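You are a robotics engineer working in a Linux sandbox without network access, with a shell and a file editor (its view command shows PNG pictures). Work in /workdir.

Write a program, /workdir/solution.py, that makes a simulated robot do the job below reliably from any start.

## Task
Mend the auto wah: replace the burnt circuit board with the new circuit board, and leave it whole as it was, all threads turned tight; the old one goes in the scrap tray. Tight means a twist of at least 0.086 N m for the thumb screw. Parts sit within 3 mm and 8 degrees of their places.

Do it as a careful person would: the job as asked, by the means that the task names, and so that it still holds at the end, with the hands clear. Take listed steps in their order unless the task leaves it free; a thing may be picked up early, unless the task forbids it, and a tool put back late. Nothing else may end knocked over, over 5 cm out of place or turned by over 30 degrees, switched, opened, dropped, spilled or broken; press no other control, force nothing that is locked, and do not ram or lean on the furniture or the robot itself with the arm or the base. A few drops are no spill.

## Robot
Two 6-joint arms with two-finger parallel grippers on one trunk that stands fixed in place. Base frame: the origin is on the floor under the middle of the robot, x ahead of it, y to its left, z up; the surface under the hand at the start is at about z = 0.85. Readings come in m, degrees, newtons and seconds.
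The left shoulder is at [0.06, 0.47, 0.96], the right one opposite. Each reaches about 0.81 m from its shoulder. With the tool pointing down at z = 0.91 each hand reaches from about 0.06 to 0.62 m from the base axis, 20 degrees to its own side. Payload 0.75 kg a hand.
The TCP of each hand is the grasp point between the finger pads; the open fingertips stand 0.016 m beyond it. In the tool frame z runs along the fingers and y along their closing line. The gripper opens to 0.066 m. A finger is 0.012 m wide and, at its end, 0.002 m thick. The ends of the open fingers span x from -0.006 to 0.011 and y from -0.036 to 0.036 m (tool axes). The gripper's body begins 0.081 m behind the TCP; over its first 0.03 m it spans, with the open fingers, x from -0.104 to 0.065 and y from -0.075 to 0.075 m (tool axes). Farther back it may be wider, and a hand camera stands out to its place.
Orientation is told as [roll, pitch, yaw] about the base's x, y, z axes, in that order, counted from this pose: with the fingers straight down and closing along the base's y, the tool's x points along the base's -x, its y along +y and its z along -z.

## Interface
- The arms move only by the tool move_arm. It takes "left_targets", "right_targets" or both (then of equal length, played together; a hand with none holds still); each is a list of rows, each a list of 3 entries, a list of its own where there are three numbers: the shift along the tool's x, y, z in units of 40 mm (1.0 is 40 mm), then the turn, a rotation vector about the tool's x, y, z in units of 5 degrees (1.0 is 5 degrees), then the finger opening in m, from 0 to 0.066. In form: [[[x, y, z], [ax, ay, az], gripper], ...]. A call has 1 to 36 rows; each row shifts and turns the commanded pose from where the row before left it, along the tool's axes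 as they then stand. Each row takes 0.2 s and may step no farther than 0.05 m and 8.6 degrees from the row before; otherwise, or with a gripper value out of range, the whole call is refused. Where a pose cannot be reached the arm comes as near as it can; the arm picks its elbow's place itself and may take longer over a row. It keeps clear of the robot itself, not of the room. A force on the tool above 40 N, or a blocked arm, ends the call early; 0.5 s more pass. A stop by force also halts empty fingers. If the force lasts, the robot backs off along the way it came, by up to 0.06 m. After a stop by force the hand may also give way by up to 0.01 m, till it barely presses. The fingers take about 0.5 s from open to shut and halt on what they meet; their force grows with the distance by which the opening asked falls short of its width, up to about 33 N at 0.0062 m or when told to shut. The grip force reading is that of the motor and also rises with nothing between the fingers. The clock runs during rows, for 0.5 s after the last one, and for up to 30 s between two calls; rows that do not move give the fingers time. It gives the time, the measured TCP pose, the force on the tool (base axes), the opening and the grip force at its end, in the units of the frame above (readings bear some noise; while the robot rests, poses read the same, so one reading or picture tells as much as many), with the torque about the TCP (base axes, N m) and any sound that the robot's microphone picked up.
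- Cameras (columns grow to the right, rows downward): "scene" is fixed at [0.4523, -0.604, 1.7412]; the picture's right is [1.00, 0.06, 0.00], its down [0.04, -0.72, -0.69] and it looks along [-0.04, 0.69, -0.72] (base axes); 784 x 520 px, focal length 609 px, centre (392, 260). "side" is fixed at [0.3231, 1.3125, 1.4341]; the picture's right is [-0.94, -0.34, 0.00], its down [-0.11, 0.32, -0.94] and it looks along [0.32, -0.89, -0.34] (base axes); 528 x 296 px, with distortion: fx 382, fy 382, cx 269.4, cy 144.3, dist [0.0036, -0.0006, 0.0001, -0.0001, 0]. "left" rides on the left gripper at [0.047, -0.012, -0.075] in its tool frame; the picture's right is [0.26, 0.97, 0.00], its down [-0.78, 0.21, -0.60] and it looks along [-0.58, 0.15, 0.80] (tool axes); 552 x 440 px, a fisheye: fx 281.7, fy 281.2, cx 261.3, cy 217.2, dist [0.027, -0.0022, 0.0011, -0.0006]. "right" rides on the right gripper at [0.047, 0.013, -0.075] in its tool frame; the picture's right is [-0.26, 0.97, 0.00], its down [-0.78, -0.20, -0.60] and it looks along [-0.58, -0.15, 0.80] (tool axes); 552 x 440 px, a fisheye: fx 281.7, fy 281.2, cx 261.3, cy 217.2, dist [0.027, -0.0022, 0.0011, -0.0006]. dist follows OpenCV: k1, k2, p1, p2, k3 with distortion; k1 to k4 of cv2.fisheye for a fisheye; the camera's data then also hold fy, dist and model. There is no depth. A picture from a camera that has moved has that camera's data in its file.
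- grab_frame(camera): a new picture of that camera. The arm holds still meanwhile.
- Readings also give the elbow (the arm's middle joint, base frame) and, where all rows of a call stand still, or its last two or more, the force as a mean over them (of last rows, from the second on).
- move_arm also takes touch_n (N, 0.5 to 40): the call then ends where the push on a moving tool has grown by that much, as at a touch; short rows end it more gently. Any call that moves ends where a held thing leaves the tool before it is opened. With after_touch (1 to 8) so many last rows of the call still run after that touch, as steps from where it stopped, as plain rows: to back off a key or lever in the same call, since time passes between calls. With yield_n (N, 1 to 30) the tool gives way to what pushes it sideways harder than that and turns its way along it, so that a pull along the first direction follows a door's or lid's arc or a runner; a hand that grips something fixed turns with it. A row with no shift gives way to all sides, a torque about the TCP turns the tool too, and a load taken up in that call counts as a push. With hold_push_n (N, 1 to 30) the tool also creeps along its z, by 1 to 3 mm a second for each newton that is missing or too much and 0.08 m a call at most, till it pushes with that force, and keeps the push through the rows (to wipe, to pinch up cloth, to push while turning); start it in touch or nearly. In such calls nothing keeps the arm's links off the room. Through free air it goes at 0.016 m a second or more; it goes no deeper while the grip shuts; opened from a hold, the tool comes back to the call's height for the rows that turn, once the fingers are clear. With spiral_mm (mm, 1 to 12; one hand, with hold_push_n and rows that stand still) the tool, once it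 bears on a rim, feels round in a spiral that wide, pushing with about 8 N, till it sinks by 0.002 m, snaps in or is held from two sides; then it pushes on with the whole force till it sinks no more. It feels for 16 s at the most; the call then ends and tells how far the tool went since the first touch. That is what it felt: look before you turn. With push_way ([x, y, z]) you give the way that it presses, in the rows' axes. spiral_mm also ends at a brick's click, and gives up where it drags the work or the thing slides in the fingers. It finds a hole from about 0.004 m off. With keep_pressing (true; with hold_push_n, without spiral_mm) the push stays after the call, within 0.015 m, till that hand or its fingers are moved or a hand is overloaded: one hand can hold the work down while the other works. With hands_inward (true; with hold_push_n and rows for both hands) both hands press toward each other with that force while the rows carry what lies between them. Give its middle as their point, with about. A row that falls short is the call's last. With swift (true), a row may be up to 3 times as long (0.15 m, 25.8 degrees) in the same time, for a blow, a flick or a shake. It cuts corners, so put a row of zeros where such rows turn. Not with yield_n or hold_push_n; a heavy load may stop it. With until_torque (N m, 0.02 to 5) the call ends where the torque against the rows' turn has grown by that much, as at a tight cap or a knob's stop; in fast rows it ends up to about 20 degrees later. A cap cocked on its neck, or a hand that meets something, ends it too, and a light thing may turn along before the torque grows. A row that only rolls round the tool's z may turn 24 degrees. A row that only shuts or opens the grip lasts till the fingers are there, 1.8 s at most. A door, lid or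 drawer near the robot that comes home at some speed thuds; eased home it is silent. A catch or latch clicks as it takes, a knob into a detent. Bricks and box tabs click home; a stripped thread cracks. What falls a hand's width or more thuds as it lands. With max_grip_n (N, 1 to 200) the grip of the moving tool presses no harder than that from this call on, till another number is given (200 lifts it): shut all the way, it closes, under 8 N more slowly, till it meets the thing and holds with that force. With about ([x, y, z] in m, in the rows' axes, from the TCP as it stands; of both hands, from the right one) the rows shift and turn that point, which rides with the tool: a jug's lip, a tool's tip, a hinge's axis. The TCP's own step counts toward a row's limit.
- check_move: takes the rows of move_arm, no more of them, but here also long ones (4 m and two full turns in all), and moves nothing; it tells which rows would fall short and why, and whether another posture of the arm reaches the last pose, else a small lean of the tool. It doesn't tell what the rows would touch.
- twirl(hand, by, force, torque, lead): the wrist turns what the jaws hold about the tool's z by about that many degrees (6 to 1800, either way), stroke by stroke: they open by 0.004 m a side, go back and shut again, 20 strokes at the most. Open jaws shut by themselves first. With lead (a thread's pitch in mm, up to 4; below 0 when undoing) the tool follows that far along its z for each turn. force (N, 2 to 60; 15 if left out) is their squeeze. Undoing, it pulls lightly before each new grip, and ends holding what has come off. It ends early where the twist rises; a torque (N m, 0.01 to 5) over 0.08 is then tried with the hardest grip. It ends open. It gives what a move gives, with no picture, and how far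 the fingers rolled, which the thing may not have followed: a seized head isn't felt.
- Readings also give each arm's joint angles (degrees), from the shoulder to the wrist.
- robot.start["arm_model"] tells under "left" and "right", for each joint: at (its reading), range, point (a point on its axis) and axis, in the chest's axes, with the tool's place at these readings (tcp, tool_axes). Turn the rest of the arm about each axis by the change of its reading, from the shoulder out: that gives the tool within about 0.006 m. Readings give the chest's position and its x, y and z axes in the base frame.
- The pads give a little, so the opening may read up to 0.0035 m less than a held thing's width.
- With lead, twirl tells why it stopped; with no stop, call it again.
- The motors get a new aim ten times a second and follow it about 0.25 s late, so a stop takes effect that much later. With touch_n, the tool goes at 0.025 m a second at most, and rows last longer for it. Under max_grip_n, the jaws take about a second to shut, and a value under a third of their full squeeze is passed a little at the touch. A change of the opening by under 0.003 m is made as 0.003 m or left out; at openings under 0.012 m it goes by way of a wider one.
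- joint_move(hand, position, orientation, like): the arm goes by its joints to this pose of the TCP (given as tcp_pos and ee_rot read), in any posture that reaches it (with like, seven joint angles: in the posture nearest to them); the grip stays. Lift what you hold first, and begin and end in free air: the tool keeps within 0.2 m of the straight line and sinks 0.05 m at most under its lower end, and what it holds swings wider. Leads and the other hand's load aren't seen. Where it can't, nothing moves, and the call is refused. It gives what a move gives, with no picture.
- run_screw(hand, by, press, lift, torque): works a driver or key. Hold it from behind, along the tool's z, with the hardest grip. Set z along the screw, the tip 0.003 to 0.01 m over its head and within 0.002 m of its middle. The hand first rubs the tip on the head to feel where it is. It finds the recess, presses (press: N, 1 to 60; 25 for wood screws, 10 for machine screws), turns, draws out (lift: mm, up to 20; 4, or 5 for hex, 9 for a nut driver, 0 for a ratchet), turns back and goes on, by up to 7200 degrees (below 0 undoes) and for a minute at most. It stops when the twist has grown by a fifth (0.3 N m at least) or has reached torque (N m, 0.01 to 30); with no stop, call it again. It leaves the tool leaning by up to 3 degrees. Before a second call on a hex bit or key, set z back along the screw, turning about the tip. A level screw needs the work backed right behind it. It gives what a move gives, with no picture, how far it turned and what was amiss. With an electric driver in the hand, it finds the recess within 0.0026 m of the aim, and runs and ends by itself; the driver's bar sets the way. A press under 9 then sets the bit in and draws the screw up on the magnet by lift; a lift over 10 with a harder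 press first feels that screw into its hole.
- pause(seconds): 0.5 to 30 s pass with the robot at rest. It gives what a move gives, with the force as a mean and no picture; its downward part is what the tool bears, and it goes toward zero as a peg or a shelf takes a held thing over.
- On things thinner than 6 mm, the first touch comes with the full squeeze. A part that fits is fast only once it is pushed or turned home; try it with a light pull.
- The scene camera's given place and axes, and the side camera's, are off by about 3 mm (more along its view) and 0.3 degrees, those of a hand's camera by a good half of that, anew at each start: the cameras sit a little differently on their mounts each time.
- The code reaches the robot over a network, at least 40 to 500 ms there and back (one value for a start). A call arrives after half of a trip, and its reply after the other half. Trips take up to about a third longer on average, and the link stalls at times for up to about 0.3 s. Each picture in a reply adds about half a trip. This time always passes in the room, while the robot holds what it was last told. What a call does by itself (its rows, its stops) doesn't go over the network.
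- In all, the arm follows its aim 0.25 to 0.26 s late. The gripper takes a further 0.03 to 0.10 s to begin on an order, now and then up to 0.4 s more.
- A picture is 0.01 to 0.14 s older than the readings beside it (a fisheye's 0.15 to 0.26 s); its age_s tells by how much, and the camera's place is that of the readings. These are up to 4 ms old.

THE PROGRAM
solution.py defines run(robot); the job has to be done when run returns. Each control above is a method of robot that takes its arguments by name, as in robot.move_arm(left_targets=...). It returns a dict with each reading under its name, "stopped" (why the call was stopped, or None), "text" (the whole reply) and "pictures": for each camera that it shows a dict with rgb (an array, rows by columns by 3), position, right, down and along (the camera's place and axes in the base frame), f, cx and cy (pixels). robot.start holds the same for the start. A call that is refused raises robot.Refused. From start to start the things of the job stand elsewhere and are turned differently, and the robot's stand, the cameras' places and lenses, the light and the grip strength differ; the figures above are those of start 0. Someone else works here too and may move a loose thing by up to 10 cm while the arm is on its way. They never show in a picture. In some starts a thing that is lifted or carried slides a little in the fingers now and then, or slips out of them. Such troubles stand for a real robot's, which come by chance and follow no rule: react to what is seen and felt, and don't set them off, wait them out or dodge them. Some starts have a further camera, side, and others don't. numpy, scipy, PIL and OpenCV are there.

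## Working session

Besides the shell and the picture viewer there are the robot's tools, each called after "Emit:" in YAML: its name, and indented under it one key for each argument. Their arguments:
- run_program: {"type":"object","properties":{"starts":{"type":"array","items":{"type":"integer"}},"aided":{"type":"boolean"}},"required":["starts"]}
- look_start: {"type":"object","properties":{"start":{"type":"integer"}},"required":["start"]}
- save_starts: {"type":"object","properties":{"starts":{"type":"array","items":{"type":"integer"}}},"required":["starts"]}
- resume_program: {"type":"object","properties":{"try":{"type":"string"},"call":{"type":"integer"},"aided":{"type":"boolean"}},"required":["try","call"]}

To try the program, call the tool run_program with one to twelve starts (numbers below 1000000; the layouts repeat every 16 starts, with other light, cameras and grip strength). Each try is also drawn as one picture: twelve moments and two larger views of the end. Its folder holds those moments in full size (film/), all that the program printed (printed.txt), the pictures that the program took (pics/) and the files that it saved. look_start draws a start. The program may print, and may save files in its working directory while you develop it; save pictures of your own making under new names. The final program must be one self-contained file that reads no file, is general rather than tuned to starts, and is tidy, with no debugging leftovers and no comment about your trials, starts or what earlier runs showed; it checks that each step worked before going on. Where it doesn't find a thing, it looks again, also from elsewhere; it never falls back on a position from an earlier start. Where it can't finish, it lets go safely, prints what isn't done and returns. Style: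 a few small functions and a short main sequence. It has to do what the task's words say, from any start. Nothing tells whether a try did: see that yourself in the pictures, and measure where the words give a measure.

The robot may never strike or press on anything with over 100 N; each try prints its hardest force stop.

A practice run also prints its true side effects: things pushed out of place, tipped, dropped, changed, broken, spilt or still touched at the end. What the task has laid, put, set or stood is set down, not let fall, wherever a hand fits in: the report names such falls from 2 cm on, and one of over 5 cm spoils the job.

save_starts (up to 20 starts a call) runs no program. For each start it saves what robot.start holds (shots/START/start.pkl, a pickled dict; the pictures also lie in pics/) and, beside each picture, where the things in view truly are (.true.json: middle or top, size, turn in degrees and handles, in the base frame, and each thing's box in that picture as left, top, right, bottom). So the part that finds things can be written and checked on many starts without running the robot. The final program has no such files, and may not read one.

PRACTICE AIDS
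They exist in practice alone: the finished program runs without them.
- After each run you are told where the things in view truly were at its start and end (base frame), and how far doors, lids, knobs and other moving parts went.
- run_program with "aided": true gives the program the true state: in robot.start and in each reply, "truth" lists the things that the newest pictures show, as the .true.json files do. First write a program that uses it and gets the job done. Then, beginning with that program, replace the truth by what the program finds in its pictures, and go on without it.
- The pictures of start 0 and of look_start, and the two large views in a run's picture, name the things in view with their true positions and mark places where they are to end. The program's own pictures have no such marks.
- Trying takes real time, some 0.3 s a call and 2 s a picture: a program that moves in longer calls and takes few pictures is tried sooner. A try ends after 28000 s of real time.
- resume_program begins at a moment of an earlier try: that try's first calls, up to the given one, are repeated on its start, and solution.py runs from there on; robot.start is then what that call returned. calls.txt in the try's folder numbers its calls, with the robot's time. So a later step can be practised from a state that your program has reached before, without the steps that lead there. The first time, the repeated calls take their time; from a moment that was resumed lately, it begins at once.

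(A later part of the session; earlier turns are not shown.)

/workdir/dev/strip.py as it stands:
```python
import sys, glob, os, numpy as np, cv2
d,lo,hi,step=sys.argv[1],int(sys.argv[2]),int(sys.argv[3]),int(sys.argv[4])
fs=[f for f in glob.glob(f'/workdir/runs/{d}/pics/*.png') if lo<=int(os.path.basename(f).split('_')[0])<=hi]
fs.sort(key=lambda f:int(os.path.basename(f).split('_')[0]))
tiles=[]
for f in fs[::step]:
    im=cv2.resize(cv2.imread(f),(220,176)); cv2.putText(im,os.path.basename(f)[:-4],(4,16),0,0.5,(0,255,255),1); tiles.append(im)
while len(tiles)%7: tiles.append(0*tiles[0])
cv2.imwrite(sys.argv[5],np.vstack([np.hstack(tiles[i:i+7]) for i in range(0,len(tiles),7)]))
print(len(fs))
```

Emit:
run_program:
  starts: [122,123,124,125,126,127,128,129,130,131,132,133]
  aided: false

```text
start 122: the program ran to its end; ended at 1624 s after 1082 calls; force stops 0; side effects: none; picture: runs/043_start122/film.png
truly, at the start (base frame, m): new circuit board middle [0.33, -0.184, 0.859], turned -18.0 degrees; back plate middle [0.41, 0.02, 0.912], turned -90.0 degrees; thumb screw middle [0.41, 0.071, 0.91], turned -90.0 degrees; thumb screw middle [0.41, -0.031, 0.91], turned -90.0 degrees; wah scrap top [0.51, -0.139, 0.854], turned 98.0 degrees; wah pedal case middle [0.41, 0.02, 0.883], turned -90.0 degrees; scrap tray middle [0.51, -0.139, 0.864], turned 98.0 degrees; nine-volt battery middle [0.635, -0.115, 0.874], turned -117.0 degrees; nine-volt battery middle [0.65, -0.02, 0.874], turned -98.0 degrees; test button middle [0.664, 0.112, 0.887], slid to -0.0 (shut 0.0, open 0.004); spare pickup middle [0.669, -0.218, 0.859], turned -70.0 degrees
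truly, at the end (base frame, m): new circuit board middle [0.41, 0.02, 0.893], turned -90.0 degrees; back plate middle [0.41, 0.02, 0.912], turned -89.0 degrees; thumb screw middle [0.409, 0.071, 0.91], turned -15.0 degrees; thumb screw middle [0.41, -0.031, 0.91], turned 63.0 degrees; burnt circuit board middle [0.509, -0.137, 0.863], turned -81.0 degrees; wah scrap top [0.509, -0.138, 0.854], turned 98.0 degrees; guitar pick middle [0.596, 0.327, 0.851], turned 21.0 degrees; guitar pick middle [0.612, 0.38, 0.851], turned -16.0 degrees; scrap tray middle [0.509, -0.138, 0.864], turned 98.0 degrees; tip tinner tin lid middle [0.64, 0.28, 0.865], turned -90.0 degrees; tip tinner tin middle [0.64, 0.28, 0.857], turned -90.0 degrees; old tone pot middle [0.674, 0.37, 0.875], turned -90.0 degrees; jack socket middle [0.676, 0.43, 0.883], turned -90.0 degrees; soldering jig middle [0.68, 0.4, 0.865], turned -90.0 degrees
truly, parts that move: test button slides from 0 (shut) to 4 (open) mm: -0 at the start, -0 to -0 on the way, -0 at the end
Setback: the right hand was stopped: stopped in row 15 (right hand): the held thing left the tool; the commanded pose is now the measured one.
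The auto wah is mended.

start 123: the program ran to its end; ended at 1246 s after 1052 calls; force stops 0; side effects: none; picture: runs/043_start123/film.png
truly, at the start (base frame, m): new circuit board middle [0.362, -0.09, 0.859], turned 6.0 degrees; back plate middle [0.41, 0.17, 0.912], turned -90.0 degrees; thumb screw middle [0.41, 0.221, 0.91], turned -90.0 degrees; thumb screw middle [0.41, 0.119, 0.91], turned -90.0 degrees; wah scrap top [0.477, 0.033, 0.854], turned 178.0 degrees; wah pedal case middle [0.41, 0.17, 0.883], turned -90.0 degrees; scrap tray middle [0.477, 0.033, 0.864], turned 178.0 degrees; nine-volt battery middle [0.635, 0.035, 0.874], turned -117.0 degrees; nine-volt battery middle [0.65, 0.13, 0.874], turned -98.0 degrees
truly, at the end (base frame, m): new circuit board middle [0.409, 0.171, 0.893], turned -90.0 degrees; back plate middle [0.41, 0.17, 0.912], turned -90.0 degrees; thumb screw middle [0.409, 0.221, 0.91], turned -13.0 degrees; thumb screw middle [0.41, 0.119, 0.91], turned -43.0 degrees; burnt circuit board middle [0.477, 0.031, 0.863], turned -17.0 degrees; wah scrap top [0.477, 0.032, 0.854], turned 178.0 degrees; wah pedal case middle [0.41, 0.17, 0.883], turned -90.0 degrees; guitar pick middle [0.596, 0.477, 0.851], turned 21.0 degrees; tip tinner tin lid middle [0.64, 0.43, 0.865], turned -90.0 degrees; guitar pick middle [0.612, 0.53, 0.851], turned -16.0 degrees; tip tinner tin middle [0.64, 0.43, 0.857], turned -90.0 degrees; old tone pot middle [0.674, 0.52, 0.875], turned -90.0 degrees; test button middle [0.664, 0.262, 0.887], slid to -0.0 (shut 0.0, open 0.004)
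truly, parts that move: test button slides from 0 (shut) to 4 (open) mm: -0 at the start, -0 to -0 on the way, -0 at the end
The auto wah is mended.

start 124: the program ran to its end; ended at 1565 s after 1005 calls; force stops 0; side effects: none; picture: runs/043_start124/film.png
truly, at the start (base frame, m): new circuit board middle [0.339, 0.008, 0.859], turned -106.0 degrees; back plate middle [0.41, 0.17, 0.912], turned -90.0 degrees; thumb screw middle [0.41, 0.221, 0.91], turned -90.0 degrees; thumb screw middle [0.41, 0.119, 0.91], turned -90.0 degrees; wah scrap top [0.469, -0.052, 0.854], turned -88.0 degrees; wah pedal case middle [0.41, 0.17, 0.883], turned -90.0 degrees; scrap tray middle [0.469, -0.052, 0.864], turned -88.0 degrees; test button middle [0.664, 0.262, 0.887], slid to -0.0 (shut 0.0, open 0.004); nine-volt battery middle [0.635, 0.035, 0.874], turned -117.0 degrees; nine-volt battery middle [0.65, 0.13, 0.874], turned -98.0 degrees; tip tinner tin lid middle [0.64, 0.43, 0.865], turned -90.0 degrees; guitar pick middle [0.596, 0.477, 0.851], turned 21.0 degrees; battery tester middle [0.68, 0.24, 0.865], turned -90.0 degrees; tip tinner tin middle [0.64, 0.43, 0.857], turned -90.0 degrees
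truly, at the end (base frame, m): new circuit board middle [0.41, 0.171, 0.893], turned -90.0 degrees; back plate middle [0.41, 0.17, 0.912], turned -90.0 degrees; thumb screw middle [0.41, 0.221, 0.91], turned -18.0 degrees; thumb screw middle [0.41, 0.119, 0.91], turned -33.0 degrees; burnt circuit board middle [0.47, -0.052, 0.863], turned -73.0 degrees; wah scrap top [0.469, -0.052, 0.854], turned -88.0 degrees; wah pedal case middle [0.41, 0.17, 0.883], turned -90.0 degrees; guitar pick middle [0.596, 0.477, 0.851], turned 21.0 degrees; tip tinner tin lid middle [0.64, 0.43, 0.865], turned -90.0 degrees; guitar pick middle [0.612, 0.53, 0.851], turned -16.0 degrees; tip tinner tin middle [0.64, 0.43, 0.857], turned -90.0 degrees; old tone pot middle [0.674, 0.52, 0.875], turned -90.0 degrees; test button middle [0.664, 0.262, 0.887], slid to -0.0 (shut 0.0, open 0.004)
truly, parts that move: test button slides from 0 (shut) to 4 (open) mm: -0 at the start, -0 to -0 on the way, -0 at the end
The auto wah is mended.

start 125: the program ran to its end; ended at 1714 s after 1395 calls; force stops 0; side effects: none; picture: runs/043_start125/film.png
truly, at the start (base frame, m): new circuit board middle [0.334, -0.168, 0.859], turned 92.0 degrees; back plate middle [0.41, -0.03, 0.912], turned -90.0 degrees; thumb screw middle [0.41, 0.021, 0.91], turned -90.0 degrees; thumb screw middle [0.41, -0.081, 0.91], turned -90.0 degrees; wah scrap top [0.497, -0.212, 0.854], turned -78.0 degrees; wah pedal case middle [0.41, -0.03, 0.883], turned -90.0 degrees; scrap tray middle [0.497, -0.212, 0.864], turned -78.0 degrees; nine-volt battery middle [0.635, -0.165, 0.874], turned -117.0 degrees; nine-volt battery middle [0.65, -0.07, 0.874], turned -98.0 degrees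; test button middle [0.664, 0.062, 0.887], slid to -0.0 (shut 0.0, open 0.004); guitar pick middle [0.596, 0.277, 0.851], turned 21.0 degrees
truly, at the end (base frame, m): new circuit board middle [0.409, -0.03, 0.893], turned -90.0 degrees; back plate middle [0.41, -0.03, 0.912], turned -90.0 degrees; thumb screw middle [0.409, 0.021, 0.91], turned 1.0 degrees; thumb screw middle [0.41, -0.081, 0.91], turned -32.0 degrees; burnt circuit board middle [0.498, -0.212, 0.863], turned -78.0 degrees; wah scrap top [0.497, -0.212, 0.854], turned -78.0 degrees; scrap tray middle [0.497, -0.212, 0.864], turned -78.0 degrees; guitar pick middle [0.612, 0.33, 0.851], turned -16.0 degrees; guitar pick middle [0.596, 0.277, 0.851], turned 21.0 degrees; jack socket middle [0.676, 0.38, 0.883], turned -90.0 degrees; old tone pot middle [0.674, 0.32, 0.875], turned -90.0 degrees; soldering jig middle [0.68, 0.35, 0.865], turned -90.0 degrees; tip tinner tin lid middle [0.64, 0.23, 0.865], turned -90.0 degrees; tip tinner tin middle [0.64, 0.23, 0.857], turned -90.0 degrees
truly, parts that move: test button slides from 0 (shut) to 4 (open) mm: -0 at the start, -0 to -0 on the way, -0 at the end
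Setback: the battery doesn't go home.
The auto wah is mended.

start 126: the program ran to its end; ended at 1334 s after 1108 calls; force stops 0; side effects: none; picture: runs/043_start126/film.png
truly, at the start (base frame, m): new circuit board middle [0.348, -0.027, 0.859], turned 30.0 degrees; back plate middle [0.41, 0.12, 0.912], turned -90.0 degrees; thumb screw middle [0.41, 0.171, 0.91], turned -90.0 degrees; thumb screw middle [0.41, 0.069, 0.91], turned -90.0 degrees; wah scrap top [0.51, -0.081, 0.854], turned -120.0 degrees; wah pedal case middle [0.41, 0.12, 0.883], turned -90.0 degrees; scrap tray middle [0.51, -0.081, 0.864], turned -120.0 degrees; test button middle [0.664, 0.212, 0.887], slid to -0.0 (shut 0.0, open 0.004); guitar pick middle [0.596, 0.427, 0.851], turned 21.0 degrees; tip tinner tin lid middle [0.64, 0.38, 0.865], turned -90.0 degrees; tip tinner tin middle [0.64, 0.38, 0.857], turned -90.0 degrees; nine-volt battery middle [0.635, -0.015, 0.874], turned -117.0 degrees; nine-volt battery middle [0.65, 0.08, 0.874], turned -98.0 degrees; battery tester middle [0.68, 0.19, 0.865], turned -90.0 degrees; guitar pick middle [0.612, 0.48, 0.851], turned -16.0 degrees
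truly, at the end (base frame, m): new circuit board middle [0.41, 0.12, 0.893], turned -90.0 degrees; back plate middle [0.41, 0.12, 0.912], turned -90.0 degrees; thumb screw middle [0.41, 0.171, 0.91], turned -10.0 degrees; thumb screw middle [0.41, 0.069, 0.91], turned -76.0 degrees; burnt circuit board middle [0.509, -0.082, 0.863], turned 45.0 degrees; wah scrap top [0.51, -0.081, 0.854], turned -120.0 degrees; wah pedal case middle [0.41, 0.12, 0.883], turned -90.0 degrees; guitar pick middle [0.596, 0.427, 0.851], turned 21.0 degrees; guitar pick middle [0.612, 0.48, 0.851], turned -16.0 degrees; tip tinner tin lid middle [0.64, 0.38, 0.865], turned -90.0 degrees; tip tinner tin middle [0.64, 0.38, 0.857], turned -90.0 degrees; old tone pot middle [0.674, 0.47, 0.875], turned -90.0 degrees; soldering jig middle [0.68, 0.5, 0.865], turned -90.0 degrees
truly, parts that move: test button slides from 0 (shut) to 4 (open) mm: -0 at the start, -0 to -0 on the way, -0 at the end
The auto wah is mended.

start 127: the program ran to its end; ended at 733 s after 498 calls; force stops 1, the hardest at 44 N; side effects: none; picture: runs/043_start127/film.png
truly, at the start (base frame, m): new circuit board middle [0.342, -0.089, 0.859], turned -95.0 degrees; back plate middle [0.41, 0.07, 0.912], turned -90.0 degrees; thumb screw middle [0.41, 0.121, 0.91], turned -90.0 degrees; thumb screw middle [0.41, 0.019, 0.91], turned -90.0 degrees; wah scrap top [0.465, -0.144, 0.854], turned -86.0 degrees; wah pedal case middle [0.41, 0.07, 0.883], turned -90.0 degrees; scrap tray middle [0.465, -0.144, 0.864], turned -86.0 degrees; test button middle [0.664, 0.162, 0.887], slid to -0.0 (shut 0.0, open 0.004); guitar pick middle [0.596, 0.377, 0.851], turned 21.0 degrees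; tip tinner tin lid middle [0.64, 0.33, 0.865], turned -90.0 degrees; nine-volt battery middle [0.65, 0.03, 0.874], turned -98.0 degrees; nine-volt battery middle [0.635, -0.065, 0.874], turned -117.0 degrees; tip tinner tin middle [0.64, 0.33, 0.857], turned -90.0 degrees; battery tester middle [0.68, 0.14, 0.865], turned -90.0 degrees
truly, at the end (base frame, m): new circuit board middle [0.342, -0.089, 0.859], turned -95.0 degrees; back plate middle [0.409, 0.071, 0.912], turned -90.0 degrees; thumb screw middle [0.335, 0.091, 0.865], turned 28.0 degrees; thumb screw middle [0.411, 0.02, 0.917], turned -90.0 degrees; wah scrap top [0.465, -0.144, 0.854], turned -86.0 degrees; guitar pick middle [0.596, 0.377, 0.851], turned 21.0 degrees; guitar pick middle [0.612, 0.43, 0.851], turned -16.0 degrees; scrap tray middle [0.465, -0.144, 0.864], turned -86.0 degrees; tip tinner tin lid middle [0.64, 0.33, 0.865], turned -90.0 degrees; tip tinner tin middle [0.64, 0.33, 0.857], turned -90.0 degrees; wah pedal case middle [0.41, 0.07, 0.883], turned -90.0 degrees; old tone pot middle [0.674, 0.42, 0.875], turned -90.0 degrees; jack socket middle [0.676, 0.48, 0.883], turned -90.0 degrees; soldering jig middle [0.68, 0.45, 0.865], turned -90.0 degrees
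truly, parts that move: test button slides from 0 (shut) to 4 (open) mm: -0 at the start, -0 to -0 on the way, -0 at the end
Setback: the left hand was stopped: stopped in row 9 (left hand): the force on the tool passed its limit at 44 N (the readings are from after the stop); the commanded pose is now the measured one.
Setback: the left hand was stopped: stopped in row 14 (left hand): the held thing left the tool; the commanded pose is now the measured one.
Setback: the left hand was stopped: stopped in row 1 (left hand): the held thing left the tool; the commanded pose is now the measured one.
Setback: the left hand was stopped: stopped in row 15 (left hand): the held thing left the tool; the commanded pose is now the measured one.
Setback: the left hand was stopped: stopped in row 15 (left hand): the held thing left the tool; the commanded pose is now the measured one.
Setback: a thumb screw has shifted.
Setback: a thumb screw has shifted.
Setback: a thumb screw has shifted.
Not done: undo the second screw, put the second screw in the rack, take off the back plate, take out the battery, take out the burnt board, fit the new board, put the battery back, put the back plate on, put the first screw back, put the second screw back, tighten the first screw, tighten the second screw, put the burnt board in the scrap tray.

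start 128: the program ran to its end; ended at 1224 s after 1036 calls; force stops 0; side effects: none; picture: runs/043_start128/film.png
truly, at the start (base frame, m): new circuit board middle [0.299, -0.129, 0.859], turned 97.0 degrees; back plate middle [0.36, 0.07, 0.912], turned -90.0 degrees; thumb screw middle [0.36, 0.121, 0.91], turned -90.0 degrees; thumb screw middle [0.36, 0.019, 0.91], turned -90.0 degrees; wah scrap top [0.459, -0.117, 0.854], turned -89.0 degrees; wah pedal case middle [0.36, 0.07, 0.883], turned -90.0 degrees; scrap tray middle [0.459, -0.117, 0.864], turned -89.0 degrees; test button middle [0.614, 0.162, 0.887], slid to -0.0 (shut 0.0, open 0.004); nine-volt battery middle [0.6, 0.03, 0.874], turned -98.0 degrees; battery tester middle [0.63, 0.14, 0.865], turned -90.0 degrees; nine-volt battery middle [0.585, -0.065, 0.874], turned -117.0 degrees; tip tinner tin lid middle [0.59, 0.33, 0.865], turned -90.0 degrees; guitar pick middle [0.546, 0.377, 0.851], turned 21.0 degrees; tip tinner tin middle [0.59, 0.33, 0.857], turned -90.0 degrees; nine-volt battery middle [0.645, -0.005, 0.874], turned -56.0 degrees; guitar pick middle [0.562, 0.43, 0.851], turned -16.0 degrees
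truly, at the end (base frame, m): new circuit board middle [0.359, 0.07, 0.893], turned -90.0 degrees; back plate middle [0.359, 0.07, 0.912], turned -90.0 degrees; thumb screw middle [0.359, 0.121, 0.91], turned -13.0 degrees; thumb screw middle [0.36, 0.019, 0.91], turned -43.0 degrees; burnt circuit board middle [0.459, -0.114, 0.863], turned -88.0 degrees; wah scrap top [0.46, -0.116, 0.854], turned -89.0 degrees; guitar pick middle [0.546, 0.377, 0.851], turned 21.0 degrees; guitar pick middle [0.562, 0.43, 0.851], turned -16.0 degrees; tip tinner tin lid middle [0.59, 0.33, 0.865], turned -90.0 degrees; tip tinner tin middle [0.59, 0.33, 0.857], turned -90.0 degrees; old tone pot middle [0.624, 0.42, 0.875], turned -90.0 degrees; jack socket middle [0.627, 0.48, 0.883], turned -90.0 degrees; soldering jig middle [0.63, 0.45, 0.865], turned -90.0 degrees; wah pedal case middle [0.36, 0.07, 0.883], turned -90.0 degrees; scrap tray middle [0.46, -0.116, 0.864], turned -89.0 degrees; desoldering wick middle [0.669, 0.298, 0.854], turned -75.0 degrees
truly, parts that move: test button slides from 0 (shut) to 4 (open) mm: -0 at the start, -0 to -0 on the way, -0 at the end
The auto wah is mended.

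start 129: the program ran to its end; ended at 1529 s after 1144 calls; force stops 0; side effects: none; picture: runs/043_start129/film.png
truly, at the start (base frame, m): new circuit board middle [0.356, -0.087, 0.859], turned -4.0 degrees; back plate middle [0.41, 0.12, 0.912], turned -90.0 degrees; thumb screw middle [0.41, 0.171, 0.91], turned -90.0 degrees; thumb screw middle [0.41, 0.069, 0.91], turned -90.0 degrees; wah scrap top [0.502, -0.07, 0.854], turned -92.0 degrees; wah pedal case middle [0.41, 0.12, 0.883], turned -90.0 degrees; scrap tray middle [0.502, -0.07, 0.864], turned -92.0 degrees; nine-volt battery middle [0.635, -0.015, 0.874], turned -117.0 degrees; nine-volt battery middle [0.65, 0.08, 0.874], turned -98.0 degrees
truly, at the end (base frame, m): new circuit board middle [0.409, 0.121, 0.893], turned -90.0 degrees; back plate middle [0.41, 0.12, 0.912], turned -90.0 degrees; thumb screw middle [0.409, 0.171, 0.91], turned -11.0 degrees; thumb screw middle [0.41, 0.069, 0.91], turned -37.0 degrees; burnt circuit board middle [0.501, -0.071, 0.863], turned 72.0 degrees; wah scrap top [0.502, -0.07, 0.854], turned -92.0 degrees; wah pedal case middle [0.41, 0.12, 0.883], turned -90.0 degrees; guitar pick middle [0.596, 0.427, 0.851], turned 21.0 degrees; guitar pick middle [0.612, 0.48, 0.851], turned -16.0 degrees; tip tinner tin lid middle [0.64, 0.38, 0.865], turned -90.0 degrees; tip tinner tin middle [0.64, 0.38, 0.857], turned -90.0 degrees; old tone pot middle [0.674, 0.47, 0.875], turned -90.0 degrees; soldering jig middle [0.68, 0.5, 0.865], turned -90.0 degrees; jack socket middle [0.676, 0.53, 0.883], turned -90.0 degrees
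truly, parts that move: test button slides from 0 (shut) to 4 (open) mm: -0 at the start, -0 to -0 on the way, -0 at the end
The auto wah is mended.

start 130: the program ran to its end; ended at 1603 s after 1211 calls; force stops 0; side effects: none; picture: runs/043_start130/film.png
truly, at the start (base frame, m): new circuit board middle [0.304, -0.069, 0.859], turned 29.0 degrees; back plate middle [0.36, 0.12, 0.912], turned -90.0 degrees; thumb screw middle [0.36, 0.171, 0.91], turned -90.0 degrees; thumb screw middle [0.36, 0.069, 0.91], turned -90.0 degrees; wah scrap top [0.453, -0.093, 0.854], turned -86.0 degrees; wah pedal case middle [0.36, 0.12, 0.883], turned -90.0 degrees; scrap tray middle [0.453, -0.093, 0.864], turned -86.0 degrees; test button middle [0.614, 0.212, 0.887], slid to -0.0 (shut 0.0, open 0.004); tip tinner tin lid middle [0.59, 0.38, 0.865], turned -90.0 degrees; guitar pick middle [0.546, 0.427, 0.851], turned 21.0 degrees; tip tinner tin middle [0.59, 0.38, 0.857], turned -90.0 degrees; battery tester middle [0.63, 0.19, 0.865], turned -90.0 degrees; nine-volt battery middle [0.6, 0.08, 0.874], turned -98.0 degrees; nine-volt battery middle [0.585, -0.015, 0.874], turned -117.0 degrees; guitar pick middle [0.562, 0.48, 0.851], turned -16.0 degrees; desoldering wick middle [0.669, 0.348, 0.854], turned -75.0 degrees
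truly, at the end (base frame, m): new circuit board middle [0.359, 0.121, 0.893], turned -90.0 degrees; back plate middle [0.36, 0.12, 0.912], turned -90.0 degrees; thumb screw middle [0.359, 0.171, 0.91], turned -9.0 degrees; thumb screw middle [0.359, 0.069, 0.91], turned -28.0 degrees; burnt circuit board middle [0.453, -0.094, 0.863], turned 3.0 degrees; wah scrap top [0.453, -0.093, 0.854], turned -86.0 degrees; guitar pick middle [0.546, 0.427, 0.851], turned 21.0 degrees; guitar pick middle [0.562, 0.48, 0.851], turned -16.0 degrees; wah pedal case middle [0.359, 0.12, 0.883], turned -90.0 degrees; tip tinner tin lid middle [0.59, 0.38, 0.865], turned -90.0 degrees; tip tinner tin middle [0.59, 0.38, 0.857], turned -90.0 degrees; old tone pot middle [0.624, 0.47, 0.875], turned -90.0 degrees; soldering jig middle [0.63, 0.5, 0.865], turned -90.0 degrees; jack socket middle [0.627, 0.53, 0.883], turned -90.0 degrees; scrap tray middle [0.453, -0.093, 0.864], turned -86.0 degrees; test button middle [0.614, 0.212, 0.887], slid to -0.0 (shut 0.0, open 0.004)
truly, parts that move: test button slides from 0 (shut) to 4 (open) mm: -0 at the start, -0 to -0 on the way, -0 at the end
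Setback: the left hand was stopped: stopped in row 4 (left hand): the held thing left the tool; the commanded pose is now the measured one.
The auto wah is mended.

start 131: the program ran to its end; ended at 1243 s after 968 calls; force stops 0; side effects: none; picture: runs/043_start131/film.png
truly, at the start (base frame, m): new circuit board middle [0.289, -0.105, 0.859], turned -79.0 degrees; back plate middle [0.36, 0.07, 0.912], turned -90.0 degrees; thumb screw middle [0.36, 0.121, 0.91], turned -90.0 degrees; thumb screw middle [0.36, 0.019, 0.91], turned -90.0 degrees; wah scrap top [0.434, -0.112, 0.854], turned -72.0 degrees; wah pedal case middle [0.36, 0.07, 0.883], turned -90.0 degrees; scrap tray middle [0.434, -0.112, 0.864], turned -72.0 degrees; nine-volt battery middle [0.585, -0.065, 0.874], turned -117.0 degrees; test button middle [0.614, 0.162, 0.887], slid to -0.0 (shut 0.0, open 0.004); nine-volt battery middle [0.6, 0.03, 0.874], turned -98.0 degrees; battery tester middle [0.63, 0.14, 0.865], turned -90.0 degrees; spare pickup middle [0.619, -0.168, 0.859], turned -70.0 degrees; nine-volt battery middle [0.645, -0.005, 0.874], turned -56.0 degrees
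truly, at the end (base frame, m): new circuit board middle [0.36, 0.07, 0.893], turned -90.0 degrees; back plate middle [0.359, 0.07, 0.912], turned -90.0 degrees; thumb screw middle [0.359, 0.121, 0.91], turned -5.0 degrees; thumb screw middle [0.36, 0.019, 0.91], turned 0.0 degrees; burnt circuit board middle [0.43, -0.108, 0.863], turned -71.0 degrees; wah scrap top [0.434, -0.112, 0.854], turned -72.0 degrees; guitar pick middle [0.546, 0.377, 0.851], turned 21.0 degrees; guitar pick middle [0.562, 0.43, 0.851], turned -16.0 degrees; tip tinner tin lid middle [0.59, 0.33, 0.865], turned -90.0 degrees; tip tinner tin middle [0.59, 0.33, 0.857], turned -90.0 degrees; old tone pot middle [0.624, 0.42, 0.875], turned -90.0 degrees; jack socket middle [0.627, 0.48, 0.883], turned -90.0 degrees; soldering jig middle [0.63, 0.45, 0.865], turned -90.0 degrees; wah pedal case middle [0.36, 0.07, 0.883], turned -90.0 degrees; scrap tray middle [0.434, -0.112, 0.864], turned -72.0 degrees; desoldering wick middle [0.669, 0.298, 0.854], turned -75.0 degrees
truly, parts that move: test button slides from 0 (shut) to 4 (open) mm: -0 at the start, -0 to -0 on the way, -0 at the end
The auto wah is mended.

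start 132: the program ran to its end; ended at 1548 s after 1079 calls; force stops 0; side effects: none; picture: runs/043_start132/film.png
truly, at the start (base frame, m): new circuit board middle [0.355, -0.049, 0.859], turned -111.0 degrees; back plate middle [0.41, 0.12, 0.912], turned -90.0 degrees; thumb screw middle [0.41, 0.171, 0.91], turned -90.0 degrees; thumb screw middle [0.41, 0.069, 0.91], turned -90.0 degrees; wah scrap top [0.5, -0.072, 0.854], turned -81.0 degrees; wah pedal case middle [0.41, 0.12, 0.883], turned -90.0 degrees; scrap tray middle [0.5, -0.072, 0.864], turned -81.0 degrees; nine-volt battery middle [0.635, -0.015, 0.874], turned -117.0 degrees; nine-volt battery middle [0.65, 0.08, 0.874], turned -98.0 degrees
truly, at the end (base frame, m): back plate middle [0.41, 0.12, 0.912], turned -90.0 degrees; thumb screw middle [0.409, 0.171, 0.91], turned -4.0 degrees; thumb screw middle [0.41, 0.069, 0.91], turned -39.0 degrees; burnt circuit board middle [0.5, -0.071, 0.863], turned 9.0 degrees; wah scrap top [0.5, -0.071, 0.854], turned -81.0 degrees; wah pedal case middle [0.41, 0.12, 0.883], turned -90.0 degrees; guitar pick middle [0.596, 0.427, 0.851], turned 21.0 degrees; guitar pick middle [0.612, 0.48, 0.851], turned -16.0 degrees; tip tinner tin lid middle [0.64, 0.38, 0.865], turned -90.0 degrees; tip tinner tin middle [0.64, 0.38, 0.857], turned -90.0 degrees; old tone pot middle [0.674, 0.47, 0.875], turned -90.0 degrees
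truly, parts that move: test button slides from 0 (shut) to 4 (open) mm: -0 at the start, -0 to -0 on the way, -0 at the end
The auto wah is mended.

start 133: the program ran to its end; ended at 1774 s after 1040 calls; force stops 0; side effects: none; picture: runs/043_start133/film.png
truly, at the start (base frame, m): new circuit board middle [0.353, -0.148, 0.859], turned 75.0 degrees; back plate middle [0.41, 0.02, 0.912], turned -90.0 degrees; thumb screw middle [0.41, 0.071, 0.91], turned -90.0 degrees; thumb screw middle [0.41, -0.031, 0.91], turned -90.0 degrees; wah scrap top [0.506, -0.189, 0.854], turned -81.0 degrees; wah pedal case middle [0.41, 0.02, 0.883], turned -90.0 degrees; scrap tray middle [0.506, -0.189, 0.864], turned -81.0 degrees; nine-volt battery middle [0.635, -0.115, 0.874], turned -117.0 degrees; test button middle [0.664, 0.112, 0.887], slid to -0.0 (shut 0.0, open 0.004); nine-volt battery middle [0.65, -0.02, 0.874], turned -98.0 degrees
truly, at the end (base frame, m): new circuit board middle [0.41, 0.02, 0.893], turned -90.0 degrees; back plate middle [0.41, 0.02, 0.912], turned -90.0 degrees; thumb screw middle [0.409, 0.071, 0.91], turned -10.0 degrees; thumb screw middle [0.41, -0.031, 0.91], turned -25.0 degrees; burnt circuit board middle [0.505, -0.187, 0.863], turned -80.0 degrees; wah scrap top [0.507, -0.188, 0.854], turned -82.0 degrees; scrap tray middle [0.507, -0.188, 0.864], turned -82.0 degrees; guitar pick middle [0.596, 0.327, 0.851], turned 21.0 degrees; guitar pick middle [0.612, 0.38, 0.851], turned -16.0 degrees; tip tinner tin lid middle [0.64, 0.28, 0.865], turned -90.0 degrees; tip tinner tin middle [0.64, 0.28, 0.857], turned -90.0 degrees; old tone pot middle [0.674, 0.37, 0.875], turned -90.0 degrees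; jack socket middle [0.677, 0.43, 0.883], turned -90.0 degrees; soldering jig middle [0.68, 0.4, 0.865], turned -90.0 degrees
truly, parts that move: test button slides from 0 (shut) to 4 (open) mm: -0 at the start, -0 to -0 on the way, -0 at the end
Setback: the back plate has shifted.
Setback: the back plate was not where it had been.
The auto wah is mended.
```

```bash
cd /workdir && awk 'NR>=175 && NR<=420' runs/043_start127/calls.txt | awk '{printf "%s:%s%s ", $1, $2, ($4=="move_arm"?"":substr($4,1,1))}'; echo; python3 dev/strip.py 043_start127 190 600 1 dev/c.png
```

```text
175:238.3 176:239.5p 177:239.7g 178:240.7 179:241.6 180:242.5 181:243.4 182:244.7 183:248.3 184:249.8 185:254.2 186:255.1 187:256.3p 188:256.4g 189:257.4 190:258.4 191:259.3 192:260.2 193:261.2 194:262.4 195:266.1 196:267.7 197:272.0 198:273.1p 199:273.3g 200:274.3 201:275.2 202:276.1 203:277.4 204:281.0 205:282.5 206:286.8 207:287.7 208:288.9 209:290.0p 210:290.2g 211:291.2 212:292.1 213:293.0 214:294.3 215:298.0 216:299.3 217:303.7 218:304.9 219:306.1p 220:306.3g 221:307.4 222:308.3 223:309.2 224:310.1 225:311.0 226:312.3 227:316.2 228:317.7 229:322.0 230:323.0 231:324.2p 232:324.4g 233:325.4 234:326.3 235:327.1 236:328.4 237:332.1 238:333.6 239:337.9 240:339.0p 241:339.2g 242:340.2 243:341.5 244:345.2 245:346.7 246:351.2 247:352.1 248:353.2p 249:353.5g 250:354.5 251:355.4 252:356.3 253:357.6 254:360.0 255:361.1p 256:362.6 257:364.3 258:367.6 259:368.8p 260:369.0g 261:370.4 262:371.6p 263:371.8g 264:375.3 265:376.4 266:377.6p 267:377.8g 268:378.8 269:379.8 270:380.6 271:382.0 272:385.5 273:386.7p 274:388.2 275:389.9 276:392.4 277:393.6p 278:393.7g 279:395.2 280:396.4p 281:396.6g 282:400.2 283:401.4p 284:401.5g 285:402.7 286:403.6 287:404.6 288:405.5 289:406.4 290:407.3 291:408.1 292:409.0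 293:410.3 294:414.0 295:415.3 296:419.6 297:420.7 298:421.6 299:422.9p 300:423.2g 301:424.2 302:425.1 303:426.1 304:426.9 305:427.8 306:428.7 307:429.6 308:430.9 309:434.6 310:436.1 311:440.5 312:441.7p 313:441.9g 314:442.9 315:443.8 316:445.1 317:448.8 318:449.8 319:451.5 320:455.9 321:457.1p 322:457.3g 323:459.1 324:460.3p 325:460.5g 326:463.9 327:464.9 328:465.8 329:467.0p 330:467.3g 331:468.3 332:469.2 333:470.2 334:471.5 335:475.2 336:476.7 337:480.9 338:482.1p 339:482.3g 340:483.3 341:484.2 342:485.1 343:486.4 344:490.2 345:491.5 346:495.8 347:497.0p 348:497.2g 349:498.2 350:499.1 351:499.9 352:501.6 353:505.4 354:506.9 355:511.2 356:512.4p 357:512.5g 358:513.6 359:514.5 360:515.4 361:516.2 362:517.5 363:521.2 364:522.7 365:527.0 366:528.1p 367:528.3g 368:529.4 369:530.3 370:531.5 371:535.2 372:536.7 373:541.1 374:542.0 375:543.2p 376:543.3g 377:544.3 378:545.2 379:546.1 380:547.0 381:548.3 382:552.1 383:553.3p 384:554.8 385:556.5 386:557.4 387:560.9 388:562.1p 389:562.2g 390:563.7 391:564.9p 392:565.0g 393:568.5 394:569.6p 395:569.8g 396:570.8 397:571.7 398:572.6 399:573.7 400:575.0 401:578.7 402:580.2 403:584.5 404:585.7p 405:585.9g 406:586.9 407:587.8 408:588.7 409:589.6 410:590.5 411:591.7 412:595.9 413:597.0p 414:598.3 415:600.0 416:601.0 417:605.3 418:606.5p 419:606.7g 420:608.2 
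47
```

View /workdir/dev/c.png

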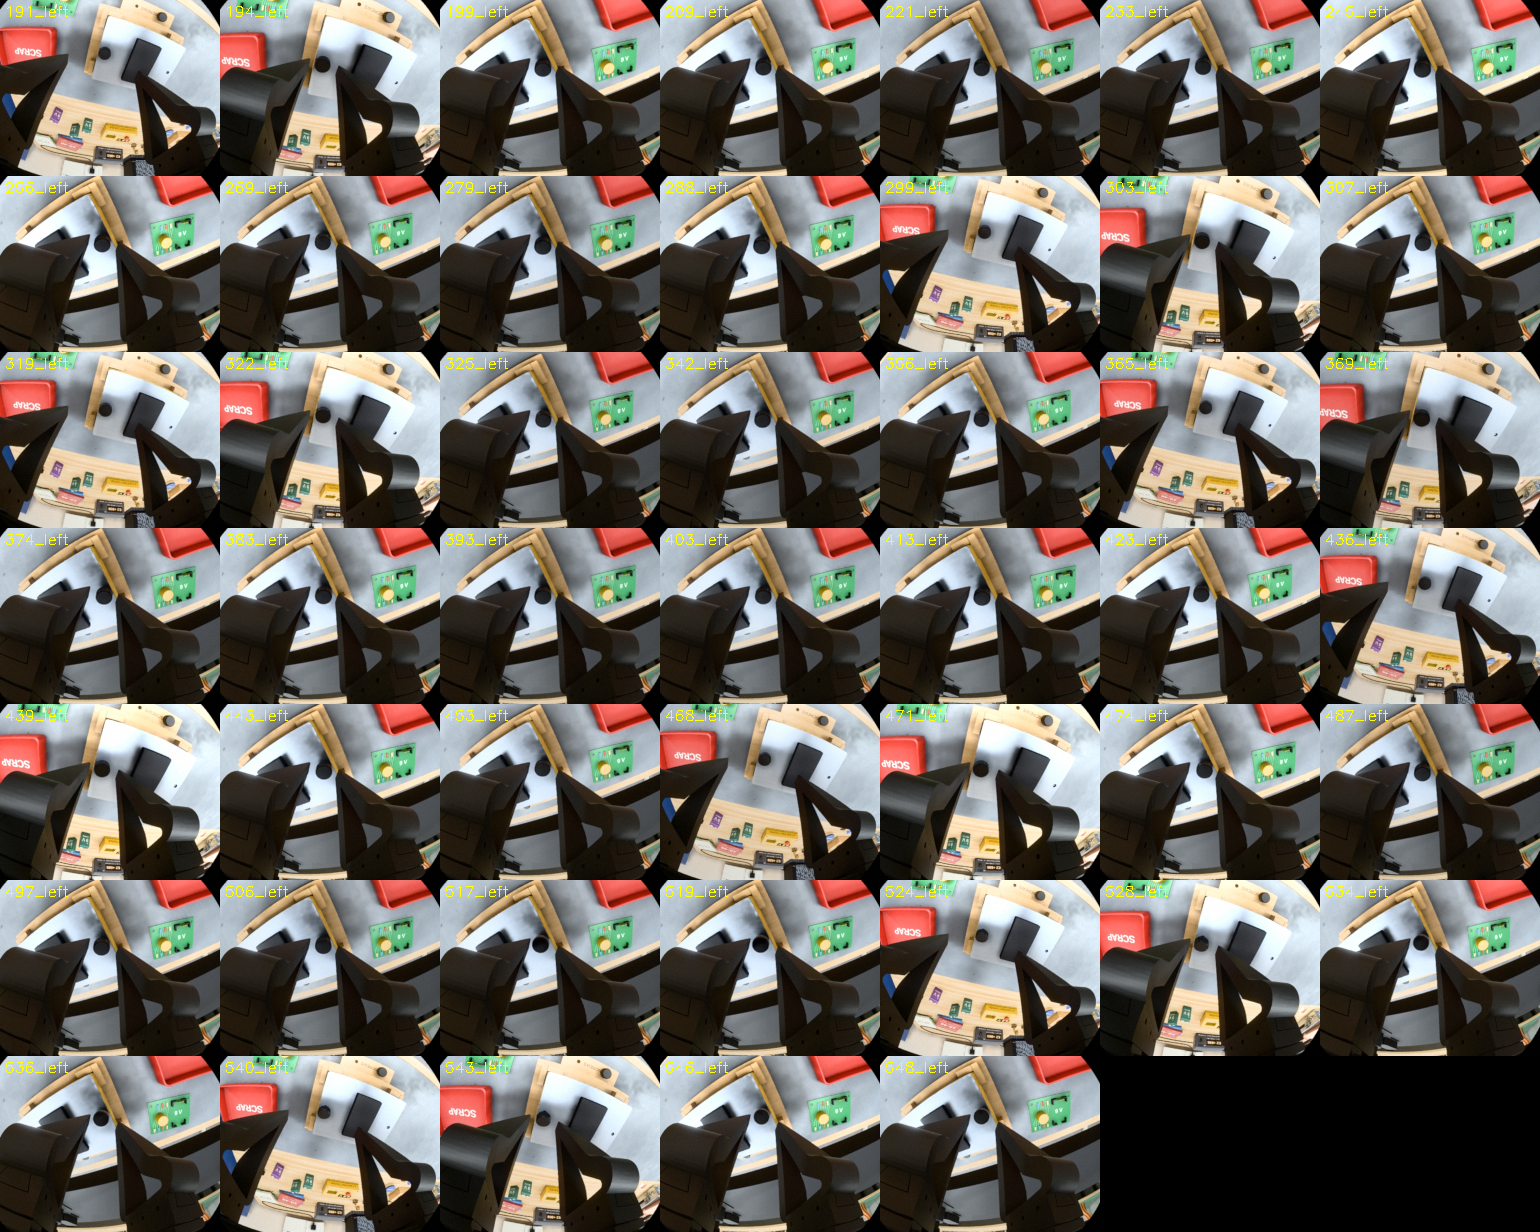

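```bash
cd /workdir && python3 - <<'E'
import cv2,numpy as np,glob
ns=[199,245,256,269,279,288,307,325,342,356,374,393,423,443,453,474,497,506,517,534,548]
t=[]
for n in ns:
    im=cv2.imread(f'runs/043_start127/pics/{n}_left.png')[110:220,200:310]
    im=(255*(im/255.)**0.55).astype(np.uint8)
    im=cv2.resize(im,(220,220),interpolation=cv2.INTER_CUBIC); cv2.putText(im,str(n),(4,16),0,0.5,(0,0,255),1); t.append(im)
cv2.imwrite('dev/c.png',np.vstack([np.hstack(t[i:i+7]) for i in range(0,21,7)]))
E
sed -n 60,103p src/z_dev.py
```

```text
                'to', goal[0] and goal[0].on.name, goal[1][:3, 3], round(yaw_of(goal[1]) / DEG), 'cost %.2f' % cost)
def debug_truth(bench, thing=None):
    if 'truth' not in bench.robot.start: return
    for t in bench.robot.grab_frame(camera='scene')['truth']:
        names = ('board', 'blue batt', 'plate', 'screw', 'pedal case', 'scrap') if thing is None else (thing.name.split()[0].replace('battery', 'blue batt'), 'pedal case')
        if any(n in t['name'] for n in names) and 'centre' in t:
            debug_print('   TRUE', t['name'], t['centre'], t['yaw'], t['tilt'], t['foot_top_z'])
def debug_step(bench, to_do):
    DBG['step'] = to_do[0][0] if to_do else 'end'
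    clock = max(h.reply['clock'] for h in bench.hands)
    debug_print('=== STEP', DBG['step'], '#%d' % DBG['call'], 't=%.0f' % clock)
    pickle.dump((len(to_do), DBG['n'], _state(bench)), open('ckpt%04d.pkl' % DBG['call'], 'wb'))
    DBG['to_do'] = to_do
    return STOP is not None and STOP in DBG['step']
def debug_trouble(bench, trouble):
    debug_print('!!! TROUBLE', trouble, '#%d' % DBG['call'], 't=%.0f' % max(h.reply['clock'] for h in bench.hands))
    debug_truth(bench)
    if 'to_do' in DBG: pickle.dump((len(DBG['to_do']), DBG['n'], _state(bench)), open('ckpt%04d.pkl' % DBG['call'], 'wb'))
    DBG['troubles'] = DBG.get('troubles', 0) + 1
    if DBG['troubles'] > MAX_TROUBLES: raise SystemError('too many troubles')
MAX_TROUBLES = 8
def debug_resume(bench, to_do):
    DBG['bench'] = bench
    if RESUME:
        left, DBG['n'], state = pickle.load(open('/workdir/runs/%s/ckpt%04d.pkl' % RESUME, 'rb'))
        _restore(bench, state); del to_do[:len(to_do) - left]; DBG['call'] = RESUME[1]
    DBG['to_do'] = to_do
def _pack(r):
    r = dict(r)
    if r.get('pictures'):
        r['pictures'] = {c: {**p, 'rgb': cv2.imencode('.png', p['rgb'])[1]} for c, p in r['pictures'].items()}
    return r
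class Proxy:
    def __init__(self, robot):
        self.robot = robot; self.Refused = robot.Refused
        self.start = pickle.load(open('/workdir/runs/%s/start.pkl' % RESUME[0], 'rb')) if RESUME else robot.start
        pickle.dump(self.start, open('start.pkl', 'wb'))
    def __getattr__(self, name):
        def call(**k):
            DBG['call'] += 1
            r = getattr(self.robot, name)(**k)
            if r.get('truth'): DBG['truth'] = r['truth']
            return r
        return call
```

View /workdir/dev/c.png

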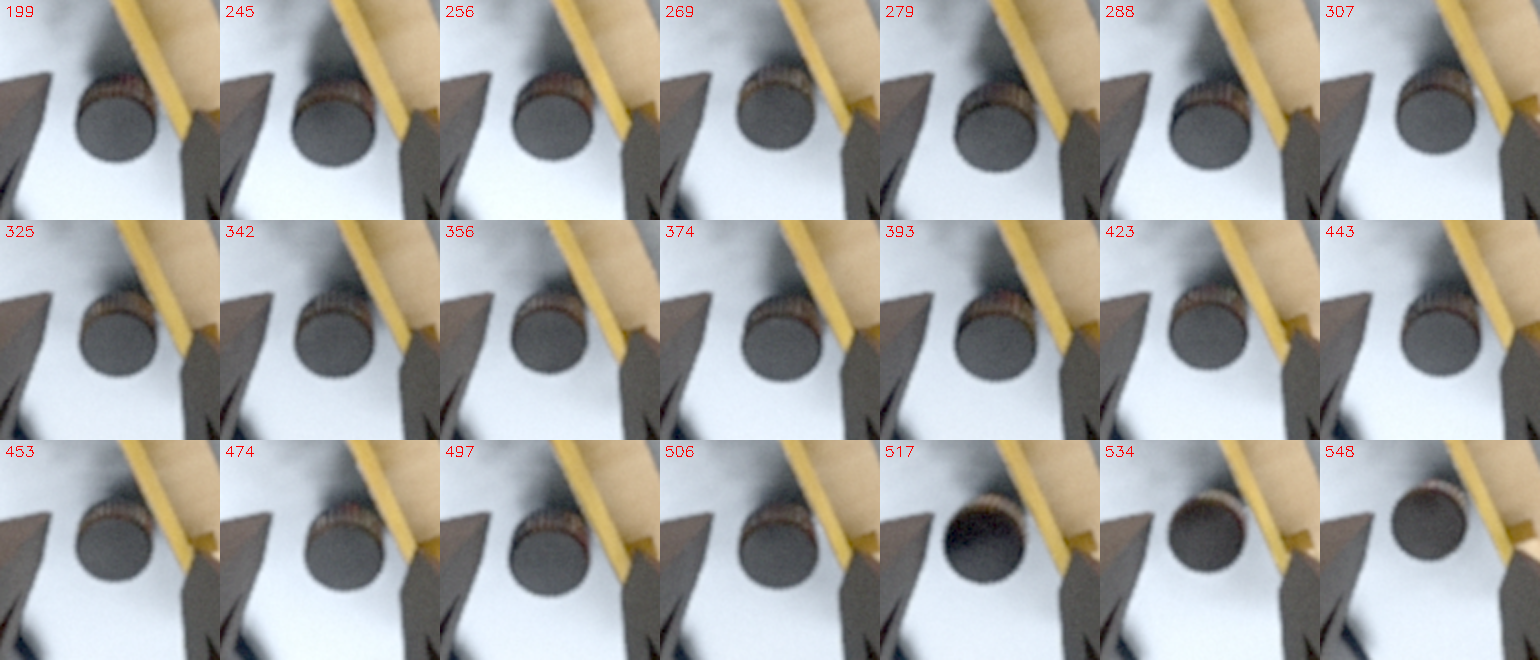

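```bash
cd /workdir && cat > solution.py <<'E'
import numpy as np
def show(tag, r):
    print(tag, r['clock'], r['left_tcp_pos'], r['left_ee_rot'], 'F', r['left_wrist_force'], 'T', r['left_ft_torque'], 'gap', r['left_finger_gap'], (r['stopped'] or '')[:80], r.get('sound'))
def truth(robot):
    for t in robot.grab_frame(camera='left')['truth']:
        if any(n in t['name'] for n in ('plate', 'screw', 'pedal case')) and 'centre' in t and t['centre'][2] > 0.87:
            print('    ', t['name'], t['centre'], t['yaw'], t['tilt'], t['foot_top_z'])
def run(robot):
    show('start', robot.start)
    truth(robot)
    for k in range(15):
        r = robot.move_arm(left_targets=[[[0, 0, 0], [0, 0, -4.4], 0]])
        show('row %d' % k, r)
        if k % 3 == 2 or r['stopped']: truth(robot)
E
echo ok
```

```text
ok
```

Emit:
resume_program:
  try: "043_start127"
  call: 253
  aided: true

```text
start 127: the program ran to its end; ended at 373 s after 21 calls; force stops 0; side effects: wah screw1 is still touched; picture: runs/044_start127/film.png
truly, at the start (base frame, m): new circuit board middle [0.342, -0.089, 0.859], turned -95.0 degrees; back plate middle [0.41, 0.07, 0.912], turned -90.0 degrees; thumb screw middle [0.41, 0.121, 0.91], turned -90.0 degrees; thumb screw middle [0.41, 0.019, 0.91], turned -90.0 degrees; wah scrap top [0.465, -0.144, 0.854], turned -86.0 degrees; wah pedal case middle [0.41, 0.07, 0.883], turned -90.0 degrees; scrap tray middle [0.465, -0.144, 0.864], turned -86.0 degrees; test button middle [0.664, 0.162, 0.887], slid to -0.0 (shut 0.0, open 0.004); guitar pick middle [0.596, 0.377, 0.851], turned 21.0 degrees; tip tinner tin lid middle [0.64, 0.33, 0.865], turned -90.0 degrees; nine-volt battery middle [0.65, 0.03, 0.874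], turned -98.0 degrees; nine-volt battery middle [0.635, -0.065, 0.874], turned -117.0 degrees; tip tinner tin middle [0.64, 0.33, 0.857], turned -90.0 degrees; battery tester middle [0.68, 0.14, 0.865], turned -90.0 degrees
truly, at the end (base frame, m): new circuit board middle [0.342, -0.089, 0.859], turned -95.0 degrees; back plate middle [0.41, 0.07, 0.912], turned -90.0 degrees; thumb screw middle [0.335, 0.091, 0.865], turned 28.0 degrees; thumb screw middle [0.41, 0.018, 0.92], turned -27.0 degrees; wah scrap top [0.465, -0.144, 0.854], turned -86.0 degrees; wah pedal case middle [0.41, 0.07, 0.883], turned -90.0 degrees; scrap tray middle [0.465, -0.144, 0.864], turned -86.0 degrees; nine-volt battery middle [0.65, 0.03, 0.874], turned -98.0 degrees; nine-volt battery middle [0.635, -0.065, 0.874], turned -117.0 degrees; nine-volt battery middle [0.695, -0.005, 0.874], turned -56.0 degrees; test button middle [0.664, 0.162, 0.887], slid to -0.0 (shut 0.0, open 0.004); battery tester middle [0.68, 0.14, 0.865], turned -90.0 degrees; spare pickup middle [0.669, -0.168, 0.859], turned -70.0 degrees; tip tinner tin lid middle [0.64, 0.33, 0.865], turned -90.0 degrees; tip tinner tin middle [0.64, 0.33, 0.857], turned -90.0 degrees; guitar pick middle [0.596, 0.377, 0.851], turned 21.0 degrees
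truly, parts that move: test button slides from 0 (shut) to 4 (open) mm: -0 at the start, -0 to -0 on the way, -0 at the end
-0.7, -172.6] F [-3.6, 5.5, -4.2] T [-0.23, -0.05, 0.0] gap 0.0144  None
row 2 360.8 [0.4067, 0.0168, 0.9345] [1.8, -1.5, -150.9] F [1.9, -2.4, -3.7] T [-0.06, -0.24, 0.02] gap 0.0144  None
     back plate [0.409, 0.071, 0.912] -90.0 0 [0.905, 0.919]
     thumb screw [0.409, 0.02, 0.917] 69.0 1 [0.906, 0.928]
     wah pedal case [0.409, 0.071, 0.883] -90.0 0 [0.858, 0.908]
row 3 361.9 [0.4068, 0.0171, 0.9378] [1.2, -2.0, -128.5] F [5.1, -7.1, -0.4] T [0.06, 0.11, 0.0] gap 0.0144  None
row 4 362.8 [0.4073, 0.0165, 0.9366] [0.5, -2.4, -106.7] F [13.1, -16.9, 4.5] T [0.19, 0.15, 0.01] gap 0.0144  None
row 5 363.6 [0.4072, 0.0168, 0.939] [-0.4, -2.5, -84.8] F [-5.5, 5.4, -4.0] T [-0.25, -0.24, 0.01] gap 0.0144  None
     back plate [0.409, 0.071, 0.912] -90.0 0 [0.905, 0.919]
     thumb screw [0.409, 0.02, 0.919] 135.0 1 [0.909, 0.93]
     wah pedal case [0.409, 0.071, 0.883] -90.0 0 [0.858, 0.908]
row 6 364.8 [0.4076, 0.0167, 0.9383] [-1.3, -2.2, -62.5] F [2.2, -1.4, -1.8] T [-0.12, -0.23, 0.05] gap 0.0144  None
row 7 365.7 [0.4081, 0.0171, 0.9396] [-2.0, -1.6, -40.6] F [-6.5, 8.6, -5.1] T [-0.15, -0.21, 0.04] gap 0.0144  None
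row 8 366.6 [0.4081, 0.0173, 0.9382] [-2.5, -0.7, -18.7] F [12.6, -16.3, 3.6] T [0.11, 0.16, -0.01] gap 0.0144  None
     back plate [0.409, 0.071, 0.912] -90.0 0 [0.905, 0.919]
     thumb screw [0.408, 0.02, 0.918] -159.0 1 [0.907, 0.929]
     wah pedal case [0.409, 0.071, 0.883] -90.0 0 [0.858, 0.908]
row 9 367.7 [0.4078, 0.0178, 0.9377] [-2.5, 0.4, 3.4] F [-2.7, 3.9, -4.9] T [-0.2, -0.17, 0.01] gap 0.0144  None
row 10 368.7 [0.4078, 0.0177, 0.938] [-2.1, 1.2, 25.8] F [9.6, -10.9, 1.7] T [0.15, 0.15, 0.0] gap 0.0144  None
row 11 369.7 [0.4077, 0.0182, 0.9394] [-1.5, 1.9, 47.4] F [-4.3, 5.7, -2.6] T [0.05, -0.07, 0.0] gap 0.0144  None
     back plate [0.409, 0.071, 0.912] -90.0 0 [0.905, 0.919]
     thumb screw [0.409, 0.019, 0.92] -93.0 1 [0.909, 0.931]
     wah pedal case [0.409, 0.071, 0.883] -90.0 0 [0.858, 0.908]
row 12 370.9 [0.4076, 0.018, 0.9396] [-0.7, 2.4, 69.3] F [-7.4, 9.5, -4.6] T [-0.12, -0.19, 0.01] gap 0.0144  None
row 13 371.8 [0.4078, 0.0176, 0.9398] [0.2, 2.6, 91.3] F [-2.6, 2.4, 0.7] T [-0.09, 0.03, -0.01] gap 0.0144  None
row 14 372.8 [0.4077, 0.0174, 0.9397] [1.1, 2.4, 113.3] F [12.5, -15.7, 6.3] T [0.11, 0.23, -0.07] gap 0.0144  None
     back plate [0.41, 0.07, 0.912] -90.0 0 [0.905, 0.919]
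     thumb screw [0.41, 0.018, 0.92] -27.0 2 [0.909, 0.931]
     wah pedal case [0.41, 0.07, 0.883] -90.0 0 [0.858, 0.908]
```

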